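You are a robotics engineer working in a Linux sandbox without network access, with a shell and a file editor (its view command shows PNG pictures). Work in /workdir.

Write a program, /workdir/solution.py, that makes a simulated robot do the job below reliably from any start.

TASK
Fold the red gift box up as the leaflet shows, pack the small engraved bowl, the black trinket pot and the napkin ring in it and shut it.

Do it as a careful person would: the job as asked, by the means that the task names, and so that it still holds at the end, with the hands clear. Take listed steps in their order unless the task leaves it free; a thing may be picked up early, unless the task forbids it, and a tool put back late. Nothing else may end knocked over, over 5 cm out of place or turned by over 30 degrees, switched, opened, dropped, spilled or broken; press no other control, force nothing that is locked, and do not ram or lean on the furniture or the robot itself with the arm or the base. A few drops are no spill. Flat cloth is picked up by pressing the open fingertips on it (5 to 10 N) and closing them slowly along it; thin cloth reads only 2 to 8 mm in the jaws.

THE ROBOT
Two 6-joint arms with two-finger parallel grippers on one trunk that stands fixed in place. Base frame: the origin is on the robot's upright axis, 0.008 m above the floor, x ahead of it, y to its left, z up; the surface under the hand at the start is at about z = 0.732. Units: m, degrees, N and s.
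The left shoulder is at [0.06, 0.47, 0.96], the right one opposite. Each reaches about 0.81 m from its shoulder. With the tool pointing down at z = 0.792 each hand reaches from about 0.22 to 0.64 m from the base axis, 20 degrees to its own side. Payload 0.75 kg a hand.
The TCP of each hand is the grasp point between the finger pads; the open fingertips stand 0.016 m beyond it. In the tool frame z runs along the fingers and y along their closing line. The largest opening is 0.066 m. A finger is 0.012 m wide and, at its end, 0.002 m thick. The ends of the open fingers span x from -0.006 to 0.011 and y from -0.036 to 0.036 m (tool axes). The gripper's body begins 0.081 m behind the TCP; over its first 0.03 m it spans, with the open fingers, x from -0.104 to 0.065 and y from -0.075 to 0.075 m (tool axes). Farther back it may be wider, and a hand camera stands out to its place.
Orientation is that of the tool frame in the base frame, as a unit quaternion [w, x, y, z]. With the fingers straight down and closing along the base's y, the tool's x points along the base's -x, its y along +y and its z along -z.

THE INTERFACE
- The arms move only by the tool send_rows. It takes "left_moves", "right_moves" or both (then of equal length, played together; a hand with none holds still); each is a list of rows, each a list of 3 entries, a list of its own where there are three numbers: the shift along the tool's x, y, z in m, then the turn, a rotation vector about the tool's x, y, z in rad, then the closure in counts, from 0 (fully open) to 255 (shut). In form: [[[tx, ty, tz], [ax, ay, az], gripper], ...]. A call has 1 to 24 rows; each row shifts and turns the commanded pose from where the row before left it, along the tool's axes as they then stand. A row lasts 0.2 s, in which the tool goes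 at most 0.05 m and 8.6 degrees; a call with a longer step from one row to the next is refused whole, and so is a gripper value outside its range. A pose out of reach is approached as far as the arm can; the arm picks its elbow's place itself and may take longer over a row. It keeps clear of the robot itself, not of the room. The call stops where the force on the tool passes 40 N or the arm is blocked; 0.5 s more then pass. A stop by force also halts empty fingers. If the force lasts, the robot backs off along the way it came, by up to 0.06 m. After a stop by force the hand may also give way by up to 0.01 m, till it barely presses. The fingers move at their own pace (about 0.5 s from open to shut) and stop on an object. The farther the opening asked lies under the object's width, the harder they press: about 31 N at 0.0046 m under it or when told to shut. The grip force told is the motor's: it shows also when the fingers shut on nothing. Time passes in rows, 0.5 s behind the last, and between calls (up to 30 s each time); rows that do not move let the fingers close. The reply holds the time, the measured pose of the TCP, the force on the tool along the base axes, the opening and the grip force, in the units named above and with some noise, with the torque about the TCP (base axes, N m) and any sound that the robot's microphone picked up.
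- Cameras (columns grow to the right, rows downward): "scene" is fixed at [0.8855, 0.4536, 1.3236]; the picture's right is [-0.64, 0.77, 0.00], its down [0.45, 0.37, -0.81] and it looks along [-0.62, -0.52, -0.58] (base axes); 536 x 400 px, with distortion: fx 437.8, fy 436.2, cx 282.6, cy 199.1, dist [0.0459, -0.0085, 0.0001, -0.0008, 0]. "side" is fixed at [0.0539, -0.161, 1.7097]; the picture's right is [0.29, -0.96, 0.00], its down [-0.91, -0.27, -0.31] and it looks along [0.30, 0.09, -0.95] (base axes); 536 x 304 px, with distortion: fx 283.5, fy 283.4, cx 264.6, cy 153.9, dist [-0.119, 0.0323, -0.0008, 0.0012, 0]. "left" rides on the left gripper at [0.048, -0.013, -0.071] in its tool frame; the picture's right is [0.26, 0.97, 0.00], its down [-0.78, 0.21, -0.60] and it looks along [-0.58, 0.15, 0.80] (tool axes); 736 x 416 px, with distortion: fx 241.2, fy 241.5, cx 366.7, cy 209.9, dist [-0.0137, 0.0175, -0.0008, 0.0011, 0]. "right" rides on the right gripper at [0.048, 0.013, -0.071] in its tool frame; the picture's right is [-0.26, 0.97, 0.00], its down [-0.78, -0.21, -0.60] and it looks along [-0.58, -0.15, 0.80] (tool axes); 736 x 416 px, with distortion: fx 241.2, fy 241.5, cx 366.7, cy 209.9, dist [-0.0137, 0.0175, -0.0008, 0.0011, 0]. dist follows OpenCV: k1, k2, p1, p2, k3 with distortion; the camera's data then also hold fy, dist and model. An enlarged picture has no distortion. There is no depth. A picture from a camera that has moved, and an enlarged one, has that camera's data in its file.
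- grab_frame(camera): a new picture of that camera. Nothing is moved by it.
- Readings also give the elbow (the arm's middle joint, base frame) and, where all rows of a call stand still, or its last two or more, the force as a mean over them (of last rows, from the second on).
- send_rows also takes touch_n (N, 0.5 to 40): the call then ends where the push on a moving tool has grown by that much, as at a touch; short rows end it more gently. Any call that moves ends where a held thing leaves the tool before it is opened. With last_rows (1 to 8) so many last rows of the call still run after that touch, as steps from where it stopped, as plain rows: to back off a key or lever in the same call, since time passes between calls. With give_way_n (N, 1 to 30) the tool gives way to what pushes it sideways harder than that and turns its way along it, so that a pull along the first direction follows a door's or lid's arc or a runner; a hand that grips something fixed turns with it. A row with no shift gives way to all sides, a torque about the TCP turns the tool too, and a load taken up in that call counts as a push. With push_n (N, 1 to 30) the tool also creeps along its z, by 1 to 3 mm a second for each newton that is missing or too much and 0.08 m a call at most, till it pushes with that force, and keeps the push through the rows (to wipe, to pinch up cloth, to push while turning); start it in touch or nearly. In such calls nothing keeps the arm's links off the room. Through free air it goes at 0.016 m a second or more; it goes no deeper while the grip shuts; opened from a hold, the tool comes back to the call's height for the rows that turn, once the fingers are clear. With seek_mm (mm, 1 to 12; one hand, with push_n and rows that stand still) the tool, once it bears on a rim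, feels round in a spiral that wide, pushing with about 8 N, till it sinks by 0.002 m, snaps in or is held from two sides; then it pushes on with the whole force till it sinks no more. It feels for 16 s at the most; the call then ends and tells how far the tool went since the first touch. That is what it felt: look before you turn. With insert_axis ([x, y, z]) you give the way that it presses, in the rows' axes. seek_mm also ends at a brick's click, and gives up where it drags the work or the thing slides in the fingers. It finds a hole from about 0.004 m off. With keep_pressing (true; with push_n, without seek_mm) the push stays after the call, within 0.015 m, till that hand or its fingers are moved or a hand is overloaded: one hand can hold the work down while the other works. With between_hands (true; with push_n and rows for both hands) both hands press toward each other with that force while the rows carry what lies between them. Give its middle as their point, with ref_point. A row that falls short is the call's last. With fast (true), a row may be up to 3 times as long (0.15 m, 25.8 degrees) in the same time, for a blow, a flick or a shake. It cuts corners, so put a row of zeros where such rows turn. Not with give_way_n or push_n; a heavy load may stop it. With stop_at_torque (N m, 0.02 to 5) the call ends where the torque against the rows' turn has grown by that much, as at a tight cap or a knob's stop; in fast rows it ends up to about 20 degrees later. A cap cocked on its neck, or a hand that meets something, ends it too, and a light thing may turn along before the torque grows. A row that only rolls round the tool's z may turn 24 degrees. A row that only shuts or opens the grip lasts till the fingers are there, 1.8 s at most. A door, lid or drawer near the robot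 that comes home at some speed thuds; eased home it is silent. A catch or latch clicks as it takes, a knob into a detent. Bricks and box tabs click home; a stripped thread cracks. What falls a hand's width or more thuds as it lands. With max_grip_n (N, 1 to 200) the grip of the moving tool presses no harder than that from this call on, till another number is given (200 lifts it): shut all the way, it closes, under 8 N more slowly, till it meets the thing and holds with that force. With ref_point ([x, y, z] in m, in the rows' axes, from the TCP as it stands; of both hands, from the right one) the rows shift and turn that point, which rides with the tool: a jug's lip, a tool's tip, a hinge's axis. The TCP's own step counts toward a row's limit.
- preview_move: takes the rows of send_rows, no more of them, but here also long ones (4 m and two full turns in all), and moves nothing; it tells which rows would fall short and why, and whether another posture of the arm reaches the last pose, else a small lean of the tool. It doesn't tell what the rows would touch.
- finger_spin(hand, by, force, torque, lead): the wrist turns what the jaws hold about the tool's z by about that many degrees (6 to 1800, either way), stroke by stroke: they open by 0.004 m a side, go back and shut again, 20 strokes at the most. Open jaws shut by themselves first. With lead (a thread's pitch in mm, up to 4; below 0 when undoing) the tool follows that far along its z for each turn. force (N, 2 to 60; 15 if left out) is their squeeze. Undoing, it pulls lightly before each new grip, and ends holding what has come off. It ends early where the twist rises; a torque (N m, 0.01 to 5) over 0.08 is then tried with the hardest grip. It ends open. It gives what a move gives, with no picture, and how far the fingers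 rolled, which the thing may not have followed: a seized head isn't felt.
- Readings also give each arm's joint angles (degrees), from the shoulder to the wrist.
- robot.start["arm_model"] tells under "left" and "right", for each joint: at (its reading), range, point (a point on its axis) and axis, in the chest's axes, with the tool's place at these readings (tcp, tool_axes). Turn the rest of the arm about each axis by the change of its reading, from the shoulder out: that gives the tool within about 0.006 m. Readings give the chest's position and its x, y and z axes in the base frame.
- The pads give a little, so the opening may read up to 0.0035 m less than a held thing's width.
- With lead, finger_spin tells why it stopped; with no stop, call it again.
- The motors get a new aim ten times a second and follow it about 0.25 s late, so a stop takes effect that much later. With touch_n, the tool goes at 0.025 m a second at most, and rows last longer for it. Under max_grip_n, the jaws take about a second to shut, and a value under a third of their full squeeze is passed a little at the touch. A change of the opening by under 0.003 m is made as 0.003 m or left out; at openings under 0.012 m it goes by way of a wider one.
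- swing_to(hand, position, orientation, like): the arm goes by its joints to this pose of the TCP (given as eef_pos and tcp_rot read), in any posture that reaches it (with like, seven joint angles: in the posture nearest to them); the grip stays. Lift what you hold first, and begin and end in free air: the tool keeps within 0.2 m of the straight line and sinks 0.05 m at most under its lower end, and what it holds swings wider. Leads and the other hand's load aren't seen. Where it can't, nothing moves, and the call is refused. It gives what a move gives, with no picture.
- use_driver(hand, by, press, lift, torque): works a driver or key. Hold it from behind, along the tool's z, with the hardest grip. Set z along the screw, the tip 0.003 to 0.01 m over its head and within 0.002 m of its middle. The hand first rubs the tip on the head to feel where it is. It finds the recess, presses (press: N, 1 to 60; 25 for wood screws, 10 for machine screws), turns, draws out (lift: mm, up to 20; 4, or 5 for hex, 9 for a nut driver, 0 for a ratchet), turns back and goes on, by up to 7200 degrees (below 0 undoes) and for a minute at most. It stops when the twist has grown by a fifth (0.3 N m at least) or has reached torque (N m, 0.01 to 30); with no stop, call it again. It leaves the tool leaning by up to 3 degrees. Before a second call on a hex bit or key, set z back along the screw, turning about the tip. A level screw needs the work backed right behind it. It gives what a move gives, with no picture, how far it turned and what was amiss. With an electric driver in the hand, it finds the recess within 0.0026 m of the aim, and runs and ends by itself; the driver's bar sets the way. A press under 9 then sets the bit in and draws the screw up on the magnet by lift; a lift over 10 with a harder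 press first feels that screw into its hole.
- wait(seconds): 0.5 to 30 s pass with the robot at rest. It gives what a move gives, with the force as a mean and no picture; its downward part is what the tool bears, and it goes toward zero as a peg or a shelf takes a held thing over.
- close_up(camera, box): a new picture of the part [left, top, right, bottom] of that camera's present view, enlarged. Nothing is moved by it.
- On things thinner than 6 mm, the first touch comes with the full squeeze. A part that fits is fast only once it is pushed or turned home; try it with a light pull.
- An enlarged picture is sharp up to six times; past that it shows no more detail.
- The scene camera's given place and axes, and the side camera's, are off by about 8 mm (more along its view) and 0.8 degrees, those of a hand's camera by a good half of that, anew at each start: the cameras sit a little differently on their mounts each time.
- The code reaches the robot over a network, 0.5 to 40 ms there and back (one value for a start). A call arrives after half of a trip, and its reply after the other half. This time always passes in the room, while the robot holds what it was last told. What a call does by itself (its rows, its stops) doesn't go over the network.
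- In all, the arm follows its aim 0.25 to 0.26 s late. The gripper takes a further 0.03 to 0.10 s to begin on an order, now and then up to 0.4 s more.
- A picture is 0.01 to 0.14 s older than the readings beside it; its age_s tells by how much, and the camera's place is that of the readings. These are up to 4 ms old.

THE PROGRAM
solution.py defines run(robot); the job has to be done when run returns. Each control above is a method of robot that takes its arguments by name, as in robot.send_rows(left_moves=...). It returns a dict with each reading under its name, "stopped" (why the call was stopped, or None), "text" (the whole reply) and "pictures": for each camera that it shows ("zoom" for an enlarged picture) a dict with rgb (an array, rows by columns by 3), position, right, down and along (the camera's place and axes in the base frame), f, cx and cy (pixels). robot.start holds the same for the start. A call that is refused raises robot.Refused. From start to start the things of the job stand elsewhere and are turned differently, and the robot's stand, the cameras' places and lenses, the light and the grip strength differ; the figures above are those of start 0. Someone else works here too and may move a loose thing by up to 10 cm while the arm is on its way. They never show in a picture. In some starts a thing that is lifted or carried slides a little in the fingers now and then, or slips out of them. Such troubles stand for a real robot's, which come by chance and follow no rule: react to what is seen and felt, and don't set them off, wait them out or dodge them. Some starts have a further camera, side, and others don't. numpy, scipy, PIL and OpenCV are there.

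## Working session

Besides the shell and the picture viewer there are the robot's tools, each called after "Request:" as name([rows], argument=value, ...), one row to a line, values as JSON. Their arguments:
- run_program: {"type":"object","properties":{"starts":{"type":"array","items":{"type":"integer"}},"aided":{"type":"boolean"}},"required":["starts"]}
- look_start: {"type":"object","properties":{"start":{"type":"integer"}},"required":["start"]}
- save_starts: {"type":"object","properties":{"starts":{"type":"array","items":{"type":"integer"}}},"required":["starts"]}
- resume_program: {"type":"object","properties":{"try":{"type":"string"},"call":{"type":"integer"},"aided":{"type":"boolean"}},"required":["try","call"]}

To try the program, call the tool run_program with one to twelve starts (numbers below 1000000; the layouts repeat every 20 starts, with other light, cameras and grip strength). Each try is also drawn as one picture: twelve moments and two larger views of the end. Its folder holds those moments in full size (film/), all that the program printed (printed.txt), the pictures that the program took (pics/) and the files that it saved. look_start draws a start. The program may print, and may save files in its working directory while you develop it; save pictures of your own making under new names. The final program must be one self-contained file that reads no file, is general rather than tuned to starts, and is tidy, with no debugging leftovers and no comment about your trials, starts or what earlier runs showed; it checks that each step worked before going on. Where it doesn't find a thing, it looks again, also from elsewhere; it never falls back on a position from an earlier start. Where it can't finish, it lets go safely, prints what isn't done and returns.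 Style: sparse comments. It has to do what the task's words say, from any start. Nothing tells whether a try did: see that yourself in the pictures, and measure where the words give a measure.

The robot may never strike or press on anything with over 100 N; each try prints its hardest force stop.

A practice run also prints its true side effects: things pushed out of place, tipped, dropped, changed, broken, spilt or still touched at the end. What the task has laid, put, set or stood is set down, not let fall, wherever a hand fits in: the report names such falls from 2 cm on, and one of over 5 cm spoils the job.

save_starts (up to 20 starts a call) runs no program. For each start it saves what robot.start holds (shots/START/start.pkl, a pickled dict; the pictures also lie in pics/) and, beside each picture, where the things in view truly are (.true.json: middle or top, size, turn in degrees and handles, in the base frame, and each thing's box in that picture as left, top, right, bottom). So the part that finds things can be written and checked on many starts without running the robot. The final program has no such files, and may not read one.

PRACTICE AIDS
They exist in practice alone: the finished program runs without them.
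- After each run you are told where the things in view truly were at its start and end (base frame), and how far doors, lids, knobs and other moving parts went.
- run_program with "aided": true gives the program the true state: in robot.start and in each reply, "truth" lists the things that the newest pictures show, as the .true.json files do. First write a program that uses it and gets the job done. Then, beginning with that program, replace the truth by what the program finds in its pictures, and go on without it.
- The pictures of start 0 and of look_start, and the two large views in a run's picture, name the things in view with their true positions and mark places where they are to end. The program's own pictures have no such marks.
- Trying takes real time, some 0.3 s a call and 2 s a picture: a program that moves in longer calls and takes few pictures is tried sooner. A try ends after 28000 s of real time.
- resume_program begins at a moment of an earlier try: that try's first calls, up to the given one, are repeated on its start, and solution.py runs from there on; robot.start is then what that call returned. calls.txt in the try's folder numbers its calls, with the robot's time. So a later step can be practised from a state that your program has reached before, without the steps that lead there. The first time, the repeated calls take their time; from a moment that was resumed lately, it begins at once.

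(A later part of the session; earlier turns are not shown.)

```bash
cd /workdir && cat src/a_geom.py src/b_model.py src/c_vision.py
```

```text
import functools
import math
import re

import cv2
import numpy as np
from scipy.signal import fftconvolve
from scipy.spatial import cKDTree
from scipy.spatial.transform import Rotation

HANDS = ("left", "right")
X, Y, Z = np.eye(3)


def unit(v):
    v = np.asarray(v, float)
    return v / max(np.linalg.norm(v), 1e-12)


def rot(w):
    return cv2.Rodrigues(np.asarray(w, float))[0]


def rotvec(R):
    return Rotation.from_matrix(R).as_rotvec()


def turn(axis, degrees):
    return rot(np.asarray(axis, float) * math.radians(degrees))


def pose(R=None, p=(0, 0, 0)):
    T = np.eye(4)
    if R is not None:
        T[:3, :3] = R
    T[:3, 3] = p
    return T


def inv(T):
    return pose(T[:3, :3].T, -T[:3, :3].T @ T[:3, 3])


def apply(T, points):
    return np.asarray(points, float) @ T[:3, :3].T + T[:3, 3]


def twist(x):
    return pose(rot(x[3:6]), x[:3])


def about(point, axis, degrees):
    R = turn(axis, degrees)
    return pose(R, point - R @ point)


def shifted(T, by):
    return pose(None, by) @ T


def bearing(v, zero=X):
    """Degrees from `zero` round to v, seen from above."""
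    return math.degrees(math.atan2(np.cross(zero, v)[2], zero[:2] @ v[:2]))


def between(A, B, s):
    R = A[:3, :3] @ rot(s * rotvec(A[:3, :3].T @ B[:3, :3]))
    return pose(R, A[:3, 3] + s * (B[:3, 3] - A[:3, 3]))


def gap(A, B):
    """Distance (m) and angle (degrees) between two poses."""
    return (np.linalg.norm(A[:3, 3] - B[:3, 3]),
            math.degrees(np.linalg.norm(rotvec(A[:3, :3].T @ B[:3, :3]))))


class Chain:
    """Kinematics of one arm in the base frame; angles in degrees."""

    def __init__(self, model, chest):
        real = [i for i, a in enumerate(model["axis"]) if np.linalg.norm(a) > 0.5]
        self.real = real
        self.at = np.array(model["at"], float)[real]
        self.range = np.array(model["range"], float)[real]
        self.point = np.array(model["point"], float)[real] + chest
        self.axis = np.array([unit(model["axis"][i]) for i in real])
        U, _, V = np.linalg.svd(np.array(model["tool_axes"], float).T)
        self.tool = pose(U @ V, np.array(model["tcp"]) + chest)

    def links(self, q):
        T, points, axes = np.eye(4), [], []
        for p, a, d in zip(self.point, self.axis, q - self.at):
            points.append(T[:3, :3] @ p + T[:3, 3])
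            axes.append(T[:3, :3] @ a)
            T = T @ about(p, a, d)
        return T @ self.tool, np.array(points), np.array(axes)

    def fk(self, q):
        return self.links(q)[0]

    def jacobian(self, q):
        T, points, axes = self.links(q)
        return T, np.vstack([np.cross(axes, T[:3, 3] - points).T, axes.T])

    def ik(self, goal, q):
        q = np.array(q, float)
        for _ in range(40):
            T, J = self.jacobian(q)
            e = np.r_[goal[:3, 3] - T[:3, 3], rotvec(goal[:3, :3] @ T[:3, :3].T)]
            if np.abs(e).max() < 2e-5:
                return q, True
            step = np.degrees(np.linalg.solve(J.T @ J + 1e-5 * np.eye(6), J.T @ e))
            q = np.clip(q + step * min(1.0, 20 / np.abs(step).max()), *self.range.T)
        return q, False
from a_geom import *  # BUILD-DROP


# The blank in its own frame: x toward the far side wall, y toward the lid, z up, origin mid-floor.
CARD = 0.0032
HALF_X, HALF_Y, WALL = 0.0965, 0.0865, 0.0532


def mirrored(half):
    return half + [(-x, y) for x, y in reversed(half)]


def blank_panels():
    """name: (parent, hinge point, hinge axis, outline); outlines in mm."""
    panels = {
        "floor": (None, (0, 0), X, mirrored([(96.5, -86.5), (96.5, 86.5)])),
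        "front": ("floor", (0, -86.5), -X, mirrored([(96.5, -86.5), (98, -93), (98, -139.7)])),
        "top": ("front", (0, -139.7), -X, mirrored([(93.4, -139.7), (93.2, -146.3)])),
        "inner": ("top", (0, -146.3), -X, mirrored(
            [(93.2, -146.3), (90.3, -195.8), (70.7, -195.8), (68.2, -198.7), (37.9, -198.7), (35, -195.8)])),
        "back": ("floor", (0, 86.5), X, mirrored([(97, 86.5), (97, 139.7)])),
        "lid": ("back", (0, 139.7), X, mirrored(
            [(93.7, 139.7), (93.7, 145.3), (92, 145.3), (92, 296), (93.7, 296), (93.7, 303.2)])),
        "tuck": ("lid", (0, 303.2), X, mirrored([(88, 303.2), (76.3, 347.6)])),
    }
    for tag, s in (("far", 1), ("near", -1)):
        def flip(points, t=1):
            return [(s * x, t * y) for x, y in points]
        ear = [(100, 83.2), (100, 142.2), (137.3, 142.2), (147.6, 122.4), (147.6, 83.2)]
        wing = [(92, 145.3), (101.6, 146.7), (110.2, 152.2), (120, 162.8), (129, 176.4), (138, 194.5),
                (138, 277.7), (93.7, 296), (92, 296)]
        side = [(96.5, -83.2), (149.7, -83.2), (149.7, 83.2), (96.5, 83.2)]
        panels[tag + "_side"] = ("floor", (s * 96.5, 0), -s * Y, flip(side))
        panels[tag + "_front_ear"] = (tag + "_side", (0, -83.2), -X, flip(ear, -1))
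        panels[tag + "_back_ear"] = (tag + "_side", (0, 83.2), X, flip(ear))
        panels[tag + "_wing"] = ("lid", (s * 92, 0), -s * Y, flip(wing))
    return {k: (parent, np.array([*hinge, 0.0]) / 1000, axis, np.array(outline, float) / 1000)
            for k, (parent, hinge, axis, outline) in panels.items()}


PANELS = blank_panels()
NAMES = list(PANELS)
FOLDS = NAMES[1:]
SLOTS = [np.array([(s * 35, -82.5), (s * 71.6, -82.5), (s * 71.6, -77.5), (s * 35, -77.5)]) / 1000 for s in (1, -1)]


def inside(polygon, points):
    x, y = points[:, :1], points[:, 1:2]
    (x0, y0), (x1, y1) = polygon.T, np.roll(polygon, -1, 0).T
    crosses = ((y0 > y) != (y1 > y)) & (x < x0 + (y - y0) * (x1 - x0) / (y1 - y0 + 1e-12))
    return crosses.sum(1) % 2 == 1


def edge_samples(step=0.004):
    """Points along both faces' borders: panel number, point, outward normal, and whether the card is cut there."""
    samples = []
    for i, ring, sense in [(i, PANELS[k][3], 1) for i, k in enumerate(NAMES)] + [(0, s, -1) for s in SLOTS]:
        for a, b in zip(ring, np.roll(ring, -1, 0)):
            count = int(np.linalg.norm(b - a) / step)
            if count < 2:
                continue
            points = a + (b - a) * ((np.arange(count) + 0.5) / count)[:, None]
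            out = unit([b[1] - a[1], a[0] - b[0]])
            if inside(ring, points[:1] + 1e-4 * out)[0] == (sense > 0):
                out = -out
            joined = np.any([inside(PANELS[k][3], points + 5e-4 * out) for k in NAMES if k != NAMES[i]], 0)
            samples += [(i, [*p, z], [*out, 0], not crease) for p, crease in zip(points, joined)
                        for z in (CARD / 2, -CARD / 2)]
    return map(np.array, zip(*samples))


def face_samples(outline, step=0.005):
    points = np.mgrid[tuple(slice(a + 1e-4, b, step) for a, b in zip(outline.min(0), outline.max(0)))].reshape(2, -1).T
    return np.pad(points[inside(outline, points)], ((0, 0), (0, 1)))


EDGE_OWNER, EDGE_POINT, EDGE_NORMAL, EDGE_CUT = edge_samples()
FACES = {k: face_samples(PANELS[k][3]) for k in NAMES}


def panel_poses(frame, angles):
    poses = {"floor": frame}
    for k in FOLDS:
        parent, hinge, axis, _ = PANELS[k]
        poses[k] = poses[parent] @ about(hinge, axis, angles.get(k, 0.0))
    return poses


def carried(poses, owners=EDGE_OWNER, points=EDGE_POINT):
    """Where points of the flat blank are once their panels stand at these poses."""
    T = np.array([poses[k] for k in NAMES])[owners]
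    return np.einsum("nij,nj->ni", T[:, :3, :3], points) + T[:, :3, 3]
from b_model import *  # BUILD-DROP


# Cross-sections of a finger from its tip back, in the tool's frame with y from the closing face.
FINGER = np.array([[(x, y, z) for x in xs for y in ys] for z, xs, ys in (
    (16, (-2.5, 7.5), (0, 2)), (-29, (-18, 17), (2, 22)), (-45, (-25, 22), (4, 60)), (-64, (-30, 30), (4, 60)))]) / 1000


def sample(image, pixels):
    pixels = pixels.astype(np.float32)
    return cv2.remap(image, pixels[..., 0], pixels[..., 1], cv2.INTER_LINEAR, borderMode=cv2.BORDER_REPLICATE)


def camera_reading(picture):
    U, _, V = np.linalg.svd(np.array([picture["right"], picture["down"], picture["along"]]).T)
    return pose(U @ V, picture["position"])


class Shot:
    """A picture from a hand's camera, with the joint readings that go with it."""

    def __init__(self, picture, arm):
        self.arm = arm
        self.q = arm.chain.ik(camera_reading(picture) @ inv(arm.nominal_mount), arm.q)[0]
        self.f = np.array([picture["f"], picture.get("fy", picture["f"])])
        self.centre = np.array([picture["cx"], picture["cy"]])
        self.dist = np.array(picture.get("dist", np.zeros(5)), float)
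        self.rgb = cv2.GaussianBlur(picture["rgb"].astype(np.float32), (0, 0), 0.8)
        r, g, b = np.moveaxis(self.rgb, 2, 0)
        self.redness = r - np.maximum(g, b)
        self.red = np.clip((self.redness / (r + 10) - 0.2) / 0.2, 0, 1)
        self.width = arm.width

    def fingers(self):
        """Mask of the hand's own fingers and the picture's margin."""
        mask = np.pad(np.zeros(np.subtract(self.red.shape, 2), np.float32), 1, constant_values=1)
        for side in (1, -1):
            sections = apply(inv(self.arm.mount), (FINGER + self.width / 2 * Y) * [1, side, 1])
            px = (sections[..., :2] / np.maximum(sections[..., 2:], 0.004) * self.f + self.centre).astype(np.int32)
            for a, b in zip(px, px[1:]):
                cv2.fillConvexPoly(mask, cv2.convexHull(np.vstack([a, b])), 1)
        return cv2.dilate(mask, np.ones((5, 5)))

    def hidden(self):
        """The same with the other dark parts of the robot."""
        dark = (self.red < 0.5) & (self.rgb.max(2) < 70) | (self.rgb.max(2) < 40)
        dark = cv2.morphologyEx(dark.astype(np.float32), cv2.MORPH_OPEN, np.ones((9, 9)))
        return np.maximum(self.fingers, cv2.dilate(dark, np.ones((5, 5))))

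    @property
    def camera(self):
        return self.arm.chain.fk(self.q + self.arm.offsets) @ self.arm.mount

    def pixels(self, points):
        """Pixels of points given in the camera's frame."""
        x, y = np.moveaxis(points[..., :2] / np.maximum(points[..., 2:], 1e-4), -1, 0)
        r2 = np.minimum(x * x + y * y, 4.0)
        k1, k2, p1, p2, k3 = self.dist
        x, y = np.clip(x, -9, 9), np.clip(y, -9, 9)
        radial = 1 + r2 * (k1 + r2 * (k2 + r2 * k3))
        return np.stack([x * radial + 2 * p1 * x * y + p2 * (r2 + 2 * x * x),
                         y * radial + p1 * (r2 + 2 * y * y) + 2 * p2 * x * y], -1) * self.f + self.centre

    def lookup(self, image, points):
        """What a layer of the picture shows at a grid of points in the room, and whether each is in sight."""
        px = self.pixels(apply(inv(self.camera), points))
        return sample(image, px), sample(self.fingers, px) < 0.1
```

```bash
cd /workdir && cat src/d_arm.py
```

```text
from c_vision import *  # BUILD-DROP


TIP = np.array([0.0025, 0.0, 0.016])
OPEN = 0.066
WRIST, REACH = 0.2, 0.56
PLATE = np.array([0.165, np.inf, 0.83])
# Per joint: stiffness (N m per degree), friction's play (degrees), and play and sag per N m of weight borne.
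STIFFNESS = np.array([3.0, 4.2, 3.5, 0.6, 0.8, 0.5])
PLAY = np.array([0.165, 0.46, 0.39, 0.17, 0.21, 0.22])
LOADED_PLAY = np.array([0, 0.1, 0, 0, 0, 0])
SAG = np.array([0, 0.21, 0.08, 0.5, 0.3, 0])


class Failed(Exception):
    pass


def mm(*p):
    return np.array(p, float) / 1000


def leaning(dx, dy):
    """Direction of the fingers when the hand leans toward +x by dx and toward +y by dy degrees."""
    return -unit([math.tan(math.radians(dx)), math.tan(math.radians(dy)), 1])


def lowest(T, opening):
    """Height of the lowest corner of the fingertips."""
    return apply(T, [TIP + [x, y * opening / 2, 0] for x in (-0.005, 0.005) for y in (1, -1)])[:, 2].min()


def tool(tip, along, jaw, offset=0.0):
    """Tool pose with the fingers along `along`, closing along `jaw`, and the tip point `offset` up the jaw at `tip`."""
    z = unit(along)
    y = unit(jaw - z * (np.asarray(jaw) @ z))
    R = np.c_[np.cross(y, z), y, z]
    return pose(R, np.asarray(tip) - R @ (TIP + offset * Y))


def read_pose(reply, hand):
    w, x, y, z = reply[hand + "_tcp_rot"]
    return pose(Rotation.from_quat([x, y, z, w]).as_matrix(), reply[hand + "_eef_pos"])


class Arm:
    """One arm: the motors' readings, their calibration and the pose last commanded."""

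    def __init__(self, start, hand):
        self.hand, self.side = hand, 1 if hand == "left" else -1
        self.chain = Chain(start["arm_model"][hand], np.array(start["chest position"]))
        self.shoulder = self.chain.point[1]
        self.offsets = np.zeros(6)
        self.nominal_mount = inv(self.chain.tool) @ camera_reading(start["pictures"][hand])
        self.mount = self.nominal_mount.copy()
        self.update(start)
        self.command, self.adrift = read_pose(start, hand), True
        self.opening = OPEN
        self.relax()

    def relax(self):
        """Aim at where the hand is, with no force."""
        self.aim, self.lead, self.press, self.weight = self.q.copy(), np.zeros(6), np.zeros(3), np.zeros(3)

    def update(self, reply):
        joints = np.array(reply[self.hand + "_joint angles"], float)[self.chain.real]
        self.q = self.chain.ik(read_pose(reply, self.hand), joints)[0]
        self.width = reply[self.hand + "_width"]
        self.force = np.array(reply[self.hand + "_force"])

    @property
    def pose(self):
        return self.chain.fk(self.q + self.offsets)

    @property
    def goal(self):
        return self.chain.fk(self.aim + self.offsets)

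    def joints(self, T, seed=None):
        q, ok = self.chain.ik(T, (self.aim if seed is None else seed) + self.offsets)
        return q - self.offsets, ok and q[2] > 17

    def stretch(self, T):
        return np.linalg.norm(apply(T, -WRIST * Z) - self.shoulder)

    def posture(self, T):
        """The joints for T with the wrist bent down and rolled least from where it is, or None."""
        way = T[:3, 3] - self.shoulder
        waist = self.aim[0] + self.chain.axis[0, 2] * bearing(way, apply(self.goal, -WRIST * Z) - self.shoulder)
        ends = [self.joints(T, np.r_[waist, self.aim[1:3], 0, 70, roll]) for roll in (-120, 0, 120)]
        ends = [q for q, ok in ends if ok and q[4] > 10 and abs(q[5]) < 172]
        return min(ends, key=lambda q: abs(q[5] - self.aim[5]), default=None)

    def loads(self, q):
        """Joint torques from the arm's weight, and per newton pushed at the fingertip."""
        T, points, axes = self.chain.links(q)
        elbow, wrist = points[2], points[4]
        masses = [(1, 0.8, 0.7 * elbow + 0.3 * points[1]), (2, 0.32, 0.65 * elbow + 0.35 * wrist),
                  (3, 0.41, 0.15 * elbow + 0.85 * wrist), (4, 0.12, wrist + 0.045 * T[:3, 2]),
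                  (5, 0.6, apply(T, [-0.012, 0, -0.1]))]
        weight = sum(9.81 * mass * (np.cross(Z, place - points) * axes).sum(1) * (np.arange(6) <= link)
                     for link, mass, place in masses)
        return weight, np.cross(axes, apply(T, TIP) - points)

    def lead_to(self, T, force):
        """The command that brings the tool to T, each joint led through its friction, and presses with `force`."""
        q, ok = self.joints(T)
        if not ok:
            raise Failed(f"the {self.hand} arm can't reach {np.round(T[:3, 3], 3)}")
        self.lead = np.clip(self.lead + (q - self.aim) / 0.08, -1, 1)
        self.aim = q
        weight, levers = self.loads(q)
        return self.chain.fk(q + self.lead * (PLAY + LOADED_PLAY * np.abs(weight)) - SAG * weight
                             + levers @ force / STIFFNESS)

    @property
    def felt(self):
        """The force that the fingertip exerts, from how far the joints trail their command."""
        weight, levers = self.loads(self.q)
        trail = self.chain.ik(self.command, self.q)[0] - self.q + SAG * weight
        play = PLAY + LOADED_PLAY * np.abs(weight)
        return np.linalg.lstsq(levers / (STIFFNESS * play)[:, None], trail / play, rcond=None)[0]


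class Step:
    """A waypoint of one hand; what is left out stays as it was."""

    def __init__(self, T=None, opening=None, force=None, speed=0.025):
        self.T, self.opening, self.force, self.speed = T, opening, force, speed


class Mover:
    def __init__(self, robot):
        self.robot = robot
        self.arms = {hand: Arm(robot.start, hand) for hand in HANDS}
        self.left, self.right = self.arms.values()
        self.clicks = 0

    def other(self, arm):
        return self.right if arm is self.left else self.left

    def took(self, reply):
        self.reply = reply
        self.clicks += reply["text"].count("click")
        for arm in self.arms.values():
            arm.update(reply)
        return reply

    def swing(self, arm, T):
        """Go by the joints, after which the commanded pose is known again."""
        q, _ = arm.joints(T, arm.q)
        command = arm.chain.fk(q)
        x, y, z, w = Rotation.from_matrix(command[:3, :3]).as_quat()
        like = np.zeros(7)
        like[arm.chain.real] = q
        self.took(self.robot.swing_to(hand=arm.hand, position=command[:3, 3].tolist(), orientation=[w, x, y, z],
                                      like=like.tolist()))
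        arm.command, arm.adrift = command, False
        arm.relax()

    def play(self, plans, carrying=False):
        """Run the hands through their lists of steps, side by side."""
        try:
            track = list(self.commands(plans))
            while track:
                track = self.send(track)
                stop = self.reply["stopped"]
                if stop and (carrying or "left the tool" not in stop) or "out of reach" in self.reply["text"]:
                    raise Failed(stop or "a pose was out of reach")
        except Failed:
            for arm in plans:
                arm.relax()
            raise

    def commands(self, plans):
        for i in range(max(map(len, plans.values()))):
            legs = {}
            for arm, steps in plans.items():
                step = steps[i] if i < len(steps) else Step()
                start = arm.goal
                legs[arm] = (start, start if step.T is None else step.T, arm.opening,
                             arm.opening if step.opening is None else step.opening, arm.press,
                             arm.press if step.force is None else np.asarray(step.force, float), step.speed)
            count = max(max(1, math.ceil(gap(a, b)[0] / speed), math.ceil(gap(a, b)[1] / min(7, 500 * speed)))
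                        for a, b, *_, speed in legs.values())
            for s in np.arange(1, count + 1) / count:
                row = {}
                for arm, (a, b, open0, open1, press0, press1, _) in legs.items():
                    arm.opening, arm.press = open0 + s * (open1 - open0), press0 + s * (press1 - press0)
                    row[arm] = arm.lead_to(between(a, b, s), arm.press), arm.opening
                yield row

    def send(self, track):
        """Send as much of a track of commands as one call takes, and return the part that didn't run."""
        rows, done, counts = {arm: [] for arm in track[0]}, 0, []
        while done < len(track) and len(counts) < 24:
            counts.append(done)
            ways = [gap(arm.command, T) for arm, (T, _) in track[done].items()]
            parts = max(math.ceil(max(distance / 0.049, angle / 8.4, 1e-9)) for distance, angle in ways)
            for arm, (T, opening) in track[done].items():
                there = between(arm.command, T, 1 / parts)
                row, arm.command = inv(arm.command) @ there, there
                rows[arm].append([row[:3, 3].tolist(), rotvec(row[:3, :3]).tolist(), round(255 * (1 - opening / OPEN))])
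            done += parts == 1
        reply = self.took(self.robot.send_rows(**{arm.hand + "_moves": r for arm, r in rows.items()}))
        if reply["stopped"] or "out of reach" in reply["text"]:
            for arm in rows:
                arm.command, arm.adrift = read_pose(reply, arm.hand), True
            row = re.search(r"row (\d+)", reply["stopped"] or "")
            done = counts[int(row[1]) - 1] + 1 if row else done
        return track[done:]

    def go(self, arm, *steps, carrying=False):
        self.play({arm: [s if isinstance(s, Step) else Step(s) for s in steps]}, carrying)

    def grip(self, arm, opening, most=200):
        row = [[0, 0, 0], [0, 0, 0], round(255 * (1 - opening / OPEN))]
        self.took(self.robot.send_rows(**{arm.hand + "_moves": [row] * 2}, max_grip_n=most))
        arm.opening = opening

    def rest(self, seconds):
        self.took(self.robot.wait(seconds=seconds))

    def shot(self, arm):
        return Shot(self.robot.grab_frame(camera=arm.hand)["pictures"][arm.hand], arm)
```

```bash
cd /workdir && cat src/e_track.py src/f_find.py
```

```text
from d_arm import *  # BUILD-DROP


ANCESTRY = np.zeros((len(NAMES), len(FOLDS)))
for _i, _k in enumerate(NAMES):
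    while _k != "floor":
        ANCESTRY[_i, FOLDS.index(_k)] = 1
        _k = PANELS[_k][0]


def first_hit(poses, origin, points):
    """For the ray to each point, where it first meets the card (1 at the point itself, inf if nowhere)."""
    nearest = np.full(len(points), np.inf)
    for k, T in poses.items():
        o, d = apply(inv(T), origin), (points - origin) @ T[:3, :3]
        s = (math.copysign(CARD / 2, o[2]) - o[2]) / (d[:, 2] + 1e-12)
        flat = o[:2] + s[:, None] * d[:, :2]
        hit = (s > 0) & inside(PANELS[k][3], flat)
        if k == "floor":
            hit &= ~(inside(SLOTS[0], flat) | inside(SLOTS[1], flat))
        nearest[hit] = np.minimum(nearest[hit], s[hit])
    return nearest


def red_borders(shot, poses, reach, chosen):
    """The edge samples that should show as borders of red, with their pixels and the way out of the red."""
    cam = shot.camera
    eye, to_cam = cam[:3, 3], inv(cam)
    P = carried(poses)
    index = np.flatnonzero(chosen & (sample(shot.hidden, shot.pixels(apply(to_cam, P))[None])[0] < 0.5))
    P, owners, local = P[index], EDGE_OWNER[index], EDGE_POINT[index]
    px, depth = shot.pixels(apply(to_cam, P)), apply(to_cam, P)[:, 2]
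    out = carried(poses, owners, local + EDGE_NORMAL[index]) - P
    face = carried(poses, owners, local + np.sign(local * Z)) - P
    along, ray = np.cross(face, out), (eye - P) / np.linalg.norm(eye - P, axis=1)[:, None]
    rim = EDGE_CUT[index] & (CARD * (ray * out).sum(1) * shot.f[0] / depth > 1.5)
    away = np.cross(along, ray)
    away *= (np.sign((away * np.where(rim[:, None], -face, out)).sum(1)) * depth / shot.f[0]
             / (np.linalg.norm(away, axis=1) + 1e-9))[:, None]
    beyond = max(2.0, 0.5 * reach) + rim[:, None] * CARD * shot.f[0] / depth[:, None]
    on, within, without = first_hit(poses, eye, np.vstack([P, P - 2 * away, P + beyond * away])).reshape(3, -1)
    ok = (rim | ((ray * face).sum(1) > 0.1)) & (on > 1 - 0.003 / depth) & np.isfinite(within)
    ok &= np.isinf(without) | rim & (reach <= 6)
    n = (shot.pixels(apply(to_cam, P + 1e-4 * along)) - px)[:, ::-1] * [1, -1]
    n *= (np.sign(((shot.pixels(apply(to_cam, P + away)) - px) * n).sum(1)) / np.linalg.norm(n, axis=1))[:, None]
    return index[ok], px[ok], n[ok]


def find_edges(shot, poses, reach, chosen=True):
    """Match them with borders in the picture up to `reach` pixels off: samples, pixels, normals, number sought."""
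    index, px, n = red_borders(shot, poses, reach, chosen)
    if len(index) == 0:
        return index, px, n, 0
    s = np.arange(-reach - 1, reach + 1.01, 0.5)
    line = px[:, None] + n[:, None] * s[None, :, None]
    profile = sample(shot.redness, line)
    drop = profile[:, :-4] - profile[:, 4:]
    drop[sample(shot.hidden, line)[:, 2:-2] > 0.1] = 0
    best = np.argmax(drop * (1 - 0.3 * (s[2:-2] / reach) ** 2), 1)
    i, k = np.arange(len(best)), np.clip(best, 1, drop.shape[1] - 2)
    a, b, c = drop[i, k - 1], drop[i, k], drop[i, k + 1]
    found = (b > 10) & (k == best) & (np.minimum(a, c) > 0)
    shift = s[2:-2][k] + 0.5 * np.clip(0.5 * (a - c) / (a - 2 * b + c - 1e-6), -1, 1)
    return index[found], (px + n * shift[:, None])[found], n[found], len(index)


def edge_residuals(shot, cam, poses, match):
    """Pixel distances of the matches, their points, and the gradient with respect to each point."""
    index, target, n, _ = match
    P, to_cam = carried(poses)[index], inv(cam)
    r, *moved = (((shot.pixels(apply(to_cam, P + 1e-5 * d)) - target) * n).sum(1) for d in (0, X, Y, Z))
    return r, P, (np.array(moved) - r).T / 1e-5


def by_motion(P, g, T):
    """Change of the residuals as their points move by a twist in the frame T."""
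    return np.c_[g @ T[:3, :3], np.cross(P - T[:3, 3], g) @ T[:3, :3]]


def by_turns(P, g, points, axes):
    return np.einsum("nji,ni->nj", np.cross(axes[None], P[:, None] - points[None]), g) * math.pi / 180


def robust(r, floor=0.5):
    scale = max(floor, 1.5 * np.median(np.abs(r)))
    return 1 / (scale * (1 + (r / (1.5 * scale)) ** 2)) ** 2


def add_shot(H, b, J, own, r, slack):
    """Add one picture to the normal equations; its camera, with Jacobian `own`, may be off by about `slack`."""
    w = robust(r)[:, None] / 3
    link = J.T @ (own * w) @ np.linalg.inv(own.T @ (own * w) + np.diag([1, 1, 1, 0.1, 0.1, 0.1]) / slack ** 2)
    weighted = (J.T - link @ own.T) * w.T
    return H + weighted @ J, b + weighted @ r


def fit_fingers(shots):
    """The camera's place on the hand, from the outline of the open fingers: a twist and its information matrix."""
    shot, arm = shots[0], shots[0].arm
    image = np.mean([shot.rgb[..., 0] for shot in shots], 0)
    lines = [((7.5, 1.85, 16), (0.2, 0.445, -1), (1, 0.5, 0.4), 3, 30), ((7.5, 0, 16), (-1, 0, 0), (0, -1, 1), 2, 8),
             ((-2.5, 0, 16), (-0.34, 0.1, -1), (-1, -1, 0.2), 3, 30)]
    rows = np.array([[(np.array(p) + t * np.array(d)) / 1000 + arm.width / 2 * Y, d, out]
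                     for p, d, out, a, b in lines for t in np.linspace(a, b, 10)])
    P, along, out = np.moveaxis(np.vstack([rows, rows * [1, -1, 1]]), 1, 0)
    x, prior = np.zeros(6), np.eye(6) / 0.005 ** 2
    for reach in (35, 25, 15, 8, 4, 3):
        cam = arm.nominal_mount @ twist(x)
        px, ahead, beside, *moved = (shot.pixels(apply(inv(cam), P + 1e-5 * d)) for d in (0, along, out, X, Y, Z))
        n = (ahead - px)[:, ::-1] * [1, -1]
        n *= (np.sign(((beside - px) * n).sum(1)) / np.linalg.norm(n, axis=1))[:, None]
        s = np.arange(-reach - 1, reach + 1.01, 0.25)
        profile = sample(image, px[:, None] + n[:, None] * s[None, :, None])
        rise = profile[:, 8:] - profile[:, :-8]
        best = (rise / (profile[:, :-8] + 20) if reach > 6 else rise).argmax(1)
        ok = rise[np.arange(len(best)), best] > 12
        r = -s[4:-4][best][ok]
        J = -by_motion(P, np.array([((m - px) * n).sum(1) for m in moved]).T / 1e-5, cam)[ok]
        step = np.zeros(6)
        for _ in range(8):
            w = robust(r + J @ step, 0.3)
            H = J.T @ (J * w[:, None]) + prior
            step = -np.linalg.solve(H, J.T @ (w * r) + prior @ x)
        x += step
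    return x, np.linalg.inv(np.linalg.inv(H) * 4 + np.diag([2e-4] * 3 + [5e-4] * 3) ** 2)


def calibrate(shots, frame, reaches=(40, 30, 20, 12, 8, 5, 3, 3, 2)):
    """Fit the flat blank's place, the joints' offsets and the cameras' mounts to all the shots at once."""
    arms = list(dict.fromkeys(shot.arm for shot in shots))
    spread = np.array([0.05, 0.05, 0.03, 1e-4, 1e-4, 0.3] + ([0.02] * 6 + [0.8, 0.6, 0.7, 2.5, 2.2, 2.5]) * len(arms))
    mounts = [inv(arm.nominal_mount) @ arm.mount for arm in arms]
    x = np.hstack([np.zeros(6)] + [np.r_[T[:3, 3], rotvec(T[:3, :3]), arm.offsets] for arm, T in zip(arms, mounts)])
    first = {arm: 6 + 12 * i for i, arm in enumerate(arms)}
    poses = panel_poses(frame, {})
    for reach in reaches:
        matches = [find_edges(shot, poses, reach) for shot in shots]
        for _ in range(3):
            H, b, errors = np.diag(1 / spread ** 2), x / spread ** 2, []
            for arm, i in first.items():
                mount, sure = arm.seen_mount
                H[i:i + 6, i:i + 6] += sure
                b[i:i + 6] += sure @ (x[i:i + 6] - mount)
            for shot, match in zip(shots, matches):
                if len(match[0]) < 20:
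                    errors.append(np.inf)
                    continue
                T, points, axes = shot.arm.chain.links(shot.q + shot.arm.offsets)
                cam = T @ shot.arm.mount
                r, P, g = edge_residuals(shot, cam, poses, match)
                i, J = first[shot.arm], np.zeros((len(r), len(x)))
                J[:, :6] = by_motion(P, g, poses["floor"])
                J[:, i:i + 6] = own = -by_motion(P, g, cam)
                J[:, i + 6:i + 12] = -by_turns(P, g, points, axes)
                H, b = add_shot(H, b, J, own, r, 3e-4)
                errors.append(np.median(np.abs(r)))
            x -= np.linalg.solve(H, b)
            poses = panel_poses(frame @ twist(x[:6]), {})
            for arm, i in first.items():
                arm.mount, arm.offsets = arm.nominal_mount @ twist(x[i:i + 6]), x[i + 6:i + 12].copy()
    return poses["floor"], np.array(errors)


def track(shots, frame, angles, doubts, reaches):
    """Fit the box's place and, within their `doubts`, its folds; also gives the share of its edges that were found."""
    spread = np.array([0.02, 0.02, 1e-5, 1e-5, 1e-5, 0.1] + [doubts.get(k, 0.01) for k in FOLDS])
    x = np.zeros(len(spread))

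    def state():
        return frame @ twist(x[:6]), {k: angles[k] + change for k, change in zip(FOLDS, x[6:])}

    for reach in reaches:
        matches = [find_edges(shot, panel_poses(*state()), reach) for shot in shots]
        for _ in range(3):
            poses = panel_poses(*state())
            hinges = np.array([apply(poses[k], PANELS[k][1]) for k in FOLDS])
            axes = np.array([poses[k][:3, :3] @ PANELS[k][2] for k in FOLDS])
            H, b = np.diag(1 / spread ** 2), x / spread ** 2
            for shot, match in zip(shots, matches):
                if len(match[0]) >= 10:
                    r, P, g = edge_residuals(shot, shot.camera, poses, match)
                    J = np.c_[by_motion(P, g, poses["floor"]), by_turns(P, g, hinges, axes) * ANCESTRY[EDGE_OWNER[match[0]]]]
                    H, b = add_shot(H, b, J, -by_motion(P, g, shot.camera), r, 5e-4)
            x -= np.linalg.solve(H, b)
    return *state(), sum(len(match[0]) for match in matches) / (10 + sum(match[3] for match in matches))


def search_fold(shots, frame, angles, name):
    """The angle, to some degrees, at which most of a flap's edges are found."""
    chosen = ANCESTRY[EDGE_OWNER, FOLDS.index(name)] > 0
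    candidates = np.arange(-20 if "ear" in name else 0, 126, 4)
    scores = []
    for angle in candidates:
        poses = panel_poses(frame, {**angles, name: angle})
        matches = [find_edges(shot, poses, 3, chosen) for shot in shots]
        scores.append(sum(len(match[0]) - 0.5 * match[3] for match in matches))
    return float(candidates[np.argmax(np.convolve(np.pad(scores, 1, "edge"), [1, 2, 1], "valid"))])
from e_track import *  # BUILD-DROP


RIM_HEIGHT = 0.022
LEAFLET_HALF, LEAFLET_LEAN = 0.21, 20


def grid(xs, ys, z=0.0):
    x, y = np.meshgrid(xs, ys, indexing="ij")
    return np.stack([x, y, np.full(x.shape, z)], -1)


def blend(layers, seen, doubt=0.3):
    """Mean over the pictures that show each point, drawn toward zero where few do."""
    return sum(layer * ok for layer, ok in zip(layers, seen)) / (sum(seen) + doubt)


def peak(score):
    return np.unravel_index(np.argmax(score), score.shape)


def find_box(shots, height, angles):
    """The rough place of the box, and how much of its outline from above is filled with red."""
    step = 0.004
    points = grid(np.arange(0.1, 0.8, step), np.arange(-0.6, 0.8, step), height)
    reds, seen = zip(*(shot.lookup((2 * shot.red - 1) * (1 - shot.hidden), points) for shot in shots))
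    red = blend(reds, seen).astype(np.float32) * (points[..., 0] > PLATE[0])
    found = []
    for yaw in range(-180, 180, 3):
        shape = np.zeros((201, 201), np.float32)
        for name, T in panel_poses(pose(turn(Z, yaw)), angles).items():
            corners = (PANELS[name][3] @ T[:2, :2].T + T[:2, 3]) / step + 100
            cv2.fillPoly(shape, [np.round(corners[:, ::-1]).astype(np.int32)], 1)
        score = cv2.filter2D(red, -1, shape / shape.sum(), borderType=cv2.BORDER_CONSTANT)
        found.append((pose(turn(Z, yaw), points[peak(score)]), score.max()))
    return max(found, key=lambda match: match[1])


def contours(shots, points, faint, skip_card=False):
    """The edges on which the pictures agree in a level plane, as complex numbers of twice their angle."""
    slopes, seen = [], []
    for shot in shots:
        colour, ok = shot.lookup(shot.rgb, points)
        if skip_card:
            ok &= shot.lookup(shot.red, points)[0] < 0.5
        colour = cv2.GaussianBlur(np.log(colour + 15), (0, 0), 0.8)
        gx, gy = np.gradient(2 * colour - colour.mean(2, keepdims=True), axis=(0, 1))
        slopes.append(((gx + 1j * gy) ** 2).sum(2) / ((gx ** 2 + gy ** 2).sum(2) + faint ** 2))
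        seen.append(cv2.blur(ok * 1.0, (7, 7)) > 0.99)
    return blend(slopes, seen)


def find_line(shots, xs, ys, height, length, most):
    """A frame at the middle of the clearest straight edge near the work, within `most` degrees of the y axis."""
    step = xs[1] - xs[0]
    points = grid(xs, ys, height)
    edges = contours(shots, points, 0.04, skip_card=True)
    span = np.arange(-round(length / 2 / step), round(length / 2 / step) + 1) * step
    found = []
    for yaw in np.arange(-most, most, 0.7):
        local = grid(span, span) @ turn(Z, yaw)
        line = np.exp(-(local[..., 0] / step) ** 2) * (np.abs(local[..., 1]) < length / 2)
        score = fftconvolve((edges * np.exp(-2j * math.radians(yaw))).real, line / line.sum(), "same")
        score -= np.abs(points[..., 0] - 0.4)
        found.append((score.max(), pose(turn(Z, yaw), points[peak(score)])))
    return max(found, key=lambda match: match[0])[1]


def find_rims(shots, xs, ys, height, least=0.5):
    """Round rims of an item's size, best first: (score, centre, radius)."""
    step = xs[1] - xs[0]
    points = grid(xs, ys, height)
    edges = contours(shots, points, 0.07)
    radii = np.arange(0.018, 0.035, step / 2)
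    span = np.arange(-round(0.04 / step), round(0.04 / step) + 1) * step
    spoke = span[:, None] + 1j * span
    scores = []
    for radius in radii:
        ring = np.exp(-((np.abs(spoke) - radius) / step) ** 2)
        scores.append(fftconvolve(edges, ring / ring.sum() * np.exp(-2j * np.angle(spoke)), "same").real)
    scores, rims = np.array(scores), []
    while scores.max() > least:
        k, i, j = peak(scores)
        rims.append((scores[k, i, j], points[i, j], radii[k]))
        scores[:, np.linalg.norm(points - points[i, j], axis=2) < 0.036] = 0
    return rims
```

```bash
cd /workdir && cat src/g_eyes.py src/h_items.py
```

```text
from f_find import *  # BUILD-DROP


def lattice(xs, ys, zs, step=10):
    axes = [np.linspace(a, b, 2 + int((b - a) / step)) for a, b in (xs, ys, zs)]
    return np.stack(np.meshgrid(*axes), -1).reshape(-1, 3) / 1000


HAND_BODY = np.vstack([lattice((-28, 28), (-77, 77), (-98, -66), 20), lattice((38, 65), (-23, 23), (-90, -62), 20),
                       lattice((-110, -60), (-23, 23), (-135, -85), 20)])
FINGER_BODY = np.vstack([lattice((-2.5 - 0.34 * d, 7.5 + 0.2 * d), (0, 2 + 0.445 * d), (16 - back, 16 - back))
                         for back in range(0, 81, 6) for d in [min(back, 45)]])
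NOMINAL_TABLE = 0.74

# Views of the table: fingertip x, y and height, lean toward x and y, and the way that the camera looks.
WIDE_VIEWS = {"left": [(0.27, 0.38, 0.23, 0, 0, 0), (0.27, 0.22, 0.23, 22, 0, 0), (0.29, 0.1, 0.23, 0, 8, 0),
                       (0.33, 0.12, 0.19, 0, 15, 90), (0.34, 0.38, 0.2, 0, 0, -80)],
              "right": [(0.28, -0.28, 0.23, 10, 0, 0), (0.42, -0.25, 0.23, 0, 0, 0), (0.36, -0.06, 0.23, 0, -10, 0),
                        (0.33, 0.02, 0.17, 0, -25, -90), (0.27, -0.02, 0.21, 15, -20, 20),
                        (0.33, -0.08, 0.2, 0, -5, 90)]}


def hand_points(T, opening):
    finger = FINGER_BODY + opening / 2 * Y
    return apply(T, np.vstack([HAND_BODY, finger, finger * [1, -1, 1]]))


class Eyes(Mover):
    """Free moves and what is known of the room. `frame` and `angles` say where the box lies and how it is folded."""

    def __init__(self, robot):
        super().__init__(robot)
        self.frame = pose(None, NOMINAL_TABLE * Z)
        self.angles = dict.fromkeys(FOLDS, 0.0)
        self.doubts = {}

    @property
    def table(self):
        return self.frame[2, 3] - CARD / 2

    def route(self, arm, T, opening=None, clear=0.09):
        """Steps that rise to `clear` above the table, cross over, and come down on T."""
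        def raised(P):
            return shifted(P, Z * max(0.0, self.table + clear - lowest(P, max(arm.opening, opening or 0))))

        a, b = raised(arm.goal), raised(T)
        first, last = arm.joints(a)[0], arm.posture(b)
        if last is None:
            raise Failed(f"the {arm.hand} arm can't reach {np.round(T[:3, 3], 3)}")
        count = math.ceil(max(gap(a, b)[0] / 0.04, np.abs(last - first).max() / 6, 1))
        steps = [Step(a, speed=0.03, force=np.zeros(3))]
        for s in np.arange(1, count + 1) / count:
            R = arm.chain.fk(first + s * (last - first) + arm.offsets)[:3, :3]
            wrist = (1 - s) * apply(a, -WRIST * Z) + s * apply(b, -WRIST * Z)
            steps.append(Step(raised(pose(R, wrist + WRIST * R[:, 2])), opening, speed=0.045))
        return steps + [Step(T, speed=0.02), Step()]

    def travel(self, arm, T, opening=None, clear=0.09):
        self.go(arm, *self.route(arm, T, opening, clear))

    def park(self, arm):
        home = tool([0.3, 0.36 * arm.side, self.table + 0.22], -Z, -arm.side * X)
        if gap(arm.goal, home)[0] > 0.02:
            self.travel(arm, home, clear=0.15)
        if arm.adrift:
            self.swing(arm, home)

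    def view(self, arm, x, y, height, lean_x, lean_y, heading):
        """A picture from this place; the hand leans back toward its shoulder where it has to."""
        tip = np.array([x, y, self.table + height])
        T = tool(tip, leaning(lean_x, lean_y), turn(Z, heading) @ Y)
        hinge = unit(np.cross(Z, arm.shoulder - tip))
        T = next((P for lean in range(0, 60, 3) if arm.stretch(P := about(tip, hinge, lean) @ T) < REACH), T)
        self.go(arm, *self.route(arm, T, OPEN, min(height - 0.015, 0.14)), Step())
        if arm.adrift:
            self.swing(arm, T)
        return self.shot(arm)

    def views(self, plan):
        shots = []
        for hand, places in plan.items():
            self.park(self.other(self.arms[hand]))
            shots += [self.view(self.arms[hand], *place) for place in places]
        return shots

    def survey(self):
        """Find the blank, the leaflet and the table's edge, and calibrate the arms roughly on the blank."""
        for arm in self.arms.values():
            self.swing(arm, tool([0.3, 0.33 * arm.side, NOMINAL_TABLE + 0.23], -Z, Y - arm.side * X))
        shots = self.views(WIDE_VIEWS)
        for arm in self.arms.values():
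            arm.seen_mount = fit_fingers([shot for shot in shots if shot.arm is arm])
            arm.mount = arm.nominal_mount @ twist(arm.seen_mount[0])
        frame, filled = find_box(shots, NOMINAL_TABLE, self.angles)
        frame, errors = calibrate(shots, frame)
        if filled < 0.25 or np.median(errors) > 1:
            for arm in self.arms.values():
                arm.offsets = np.zeros(6)
            raise Failed("the flat box wasn't found")
        self.frame = frame
        self.edge = find_line(shots, np.arange(0.17, 0.36, 0.002), np.arange(-0.7, 0.7, 0.002), self.table, 0.7, 15)
        self.leaflet = find_line(shots, np.arange(0.42, 0.8, 0.002), np.arange(-0.2, 0.6, 0.002), self.table,
                                 2 * LEAFLET_HALF, 35)

    def refine(self):
        """Calibrate closely, around the blank at the place of work."""
        x, y, _ = self.frame[:3, 3]
        plan = {hand: [(min(x - 0.03, 0.36), y + arm.side * out, height, -lean / 2, arm.side * lean, arm.side * heading)
                       for heading, lean, out, height in ((-90, 18, 0.16, 0.19), (-30, 13, 0.06, 0.19), (20, 13, 0.1, 0.15),
                                                          (90, 15, 0.02, 0.15), (90, 28, 0.1, 0.11), (70, 0, 0.12, 0.12))]
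                for hand, arm in self.arms.items()}
        self.frame, _ = calibrate(self.views(plan), self.frame)

    def leaflet_gap(self, points):
        x, y, z = apply(inv(self.leaflet), points).T
        return np.maximum(z * math.tan(math.radians(LEAFLET_LEAN)) - x, np.abs(y) - LEAFLET_HALF).min()

    def room(self, points):
        """How far these points keep from the leaflet and the robot's plate."""
        return min(self.leaflet_gap(points), (points - PLATE).max(1).min())

    def look(self, arm, y, height=0.15):
        """A picture from straight above the box's middle line at `y`."""
        x, y, _ = apply(self.frame, y * Y)
        return self.view(arm, np.clip(x, 0.28, 0.4), y + 0.02 * arm.side, height, 0, 17 * arm.side, 90 * arm.side)

    def see(self, shots, *folded):
        """Update the box's place from these pictures, and measure the flaps that were just folded."""
        frame, angles, _ = track(shots, self.frame, self.angles, {}, (30, 20, 12, 7, 4))
        for name in folded:
            angles[name] = search_fold(shots, frame, angles, name)
            self.doubts[name] = 3
        frame, angles, found = track(shots, frame, angles, self.doubts, (6, 4, 3, 2))
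        self.found = found
        if found < 0.4:
            raise Failed("the box isn't where it was")
        self.frame, self.angles = frame, angles

    def search(self):
        """Find the box anew, wherever it has got to."""
        shots = self.views({hand: places[:3] for hand, places in WIDE_VIEWS.items()})
        self.frame, _ = find_box(shots, self.frame[2, 3], self.angles)
        self.see(shots)
from g_eyes import *  # BUILD-DROP


class Porter(Eyes):
    """Finds the three things and carries them with the right hand. `items` holds the middles of their rims."""

    items = ()

    def find_items(self):
        self.table_shots = self.views({"right": WIDE_VIEWS["right"][:3]})
        rims = find_rims(self.table_shots, np.arange(0.17, 0.72, 0.002), np.arange(-0.56, 0.2, 0.002),
                         self.table + RIM_HEIGHT)
        self.items = [centre for _, centre, _ in rims if self.leaflet_gap([centre]) > 0][:3]

    def rim_near(self, shot, centre, span):
        xs, ys = (np.arange(v - span - 0.035, v + span + 0.035, 0.001) for v in centre[:2])
        rims = [(np.linalg.norm(c - centre), c, radius) for _, c, radius in find_rims([shot], xs, ys, centre[2], 0.42)]
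        distance, centre, radius = min(rims, key=lambda rim: rim[0], default=(np.inf, None, None))
        if distance > span:
            raise Failed("a thing isn't where it was")
        return centre, radius

    def comfort(self, T, opening, others):
        """How well a pose of the right hand keeps from everything around and within its reach."""
        arm, points = self.right, hand_points(T, opening)
        gaps = [self.room(points) - 0.01, REACH + 0.01 - arm.stretch(T), self.card.query(points, 1, 0, 2, 0.02)[0].min()]
        gaps += [np.maximum(np.linalg.norm((points - c)[:, :2], axis=1) - 0.03, points[:, 2] - c[2]).min() for c in others]
        return sum(min(0.0, gap - 0.012) for gap in gaps)

    def best_pose(self, choices, opening, others):
        """Of (cost, pose) pairs, the most comfortable pose that the arm can take."""
        poses = panel_poses(self.frame, self.angles)
        walls = np.vstack([apply(poses[k], FACES[k]) for k in NAMES])
        self.card = cKDTree(np.vstack([walls[walls[:, 2] > self.table + 0.008], np.zeros(3)]))
        for _, T in sorted(choices, key=lambda choice: choice[0] - self.comfort(choice[1], opening, others)):
            q = self.right.posture(T)
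            if q is not None and abs(q[5]) < 150:
                return T
        raise Failed("a thing is out of reach")

    def pick(self, centre):
        """Take a thing, the bowl by its wall; gives the hand's pose from the thing's foot, and the opening that frees it."""
        arm, others = self.right, [c for c in self.items if c is not centre]
        out = unit((centre - arm.shoulder) * [1, 1, 0])
        shot = self.view(arm, *(centre - 0.01 * out)[:2], 0.1, 0, 0, bearing(out))
        centre, radius = self.rim_near(shot, centre, 0.03)
        ring = np.array([[centre + s * radius * turn(Z, a) @ X for a in range(0, 360, 15)] for s in (0.55, 0.7)])
        colour = shot.lookup(shot.rgb, ring)[0]
        bowl = radius > 0.023 and np.median(colour[..., 2] / (colour[..., 0] + 1)) < 0.52
        choices = []
        for angle in range(0, 360, 15):
            way = turn(Z, angle) @ X
            for lean in (22, 30, 38) if bowl else (0, 10, 18, 26, 34, 42):
                along = turn(np.cross(Z, way), lean) @ -Z
                tip = centre + radius * way + 0.012 * along if bowl else centre - 0.006 * Z - 0.01 * along / along[2]
                for jaw in np.outer([1, -1], way if bowl else np.cross(Z, way)):
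                    T = tool(tip, along, jaw)
                    choices.append((lean / 10000 + 0.001 * T[:3, 0] @ out, T))
        opening = 0.024 if bowl else OPEN
        grasp = self.best_pose(choices, opening, others)
        self.go(arm, *self.route(arm, grasp @ pose(None, -0.05 * Z), opening, 0.07), Step())
        self.rim_near(self.shot(arm), centre, 0.01)
        self.go(arm, Step(grasp, speed=0.01), Step())
        self.grip(arm, 0.0)
        if (arm.width > 0.012) if bowl else (arm.width < 0.03):
            raise Failed("the fingers missed a thing")
        return shifted(arm.pose, RIM_HEIGHT * Z - centre), min(OPEN, arm.width + 0.016)

    def put(self, held, opening, foot, clear, others):
        arm = self.right
        T = self.best_pose([(abs(angle) / 1e5, pose(turn(Z, angle), foot) @ held) for angle in range(-180, 180, 15)],
                           opening, others)
        clear += lowest(held, 0.0)
        self.go(arm, Step(shifted(arm.goal, 0.02 * Z), speed=0.007), *self.route(arm, shifted(T, 0.012 * Z), clear=clear),
                Step(T, speed=0.004), Step(force=-2 * Z), Step(), carrying=True)
        self.go(arm, Step(arm.pose, force=np.zeros(3)), carrying=True)
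        self.grip(arm, opening)
        self.go(arm, Step(arm.goal @ pose(None, -0.03 * Z), speed=0.008))

    def parking_place(self, centre, others):
        """A spot of bare table beyond the reach of the folding."""
        points = grid(np.arange(0.24, 0.62, 0.002), np.arange(-0.52, -0.26, 0.002), self.table)
        busy = cv2.blur(np.abs(contours(self.table_shots, points, 0.1)) ** 2, (35, 35))
        x, y, _ = np.moveaxis(points, 2, 0)
        cost = 5 * busy + np.abs(y + 0.37) + 0.1 * np.abs(x - centre[0]) + (x < 0.33) + (x > 0.55) + (y > -0.335) + (y < -0.47)
        for other in others:
            cost += np.linalg.norm((points - other)[..., :2], axis=2) < 0.095
        return points[peak(-cost)]

    def clear_table(self):
        """Set the things that lie where the folding is done to one side."""
        self.find_items()
        if len(self.items) < 3:
            raise Failed("not all three things were found")
        in_the_way = [i for i in np.argsort([c[1] for c in self.items]) if self.items[i][1] > -0.315]
        for i in in_the_way:
            others = self.items[:i] + self.items[i + 1:]
            foot = self.parking_place(self.items[i], others)
            self.put(*self.pick(self.items[i]), foot, 0.035, others)
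            self.items[i] = foot + RIM_HEIGHT * Z
        return not in_the_way
```

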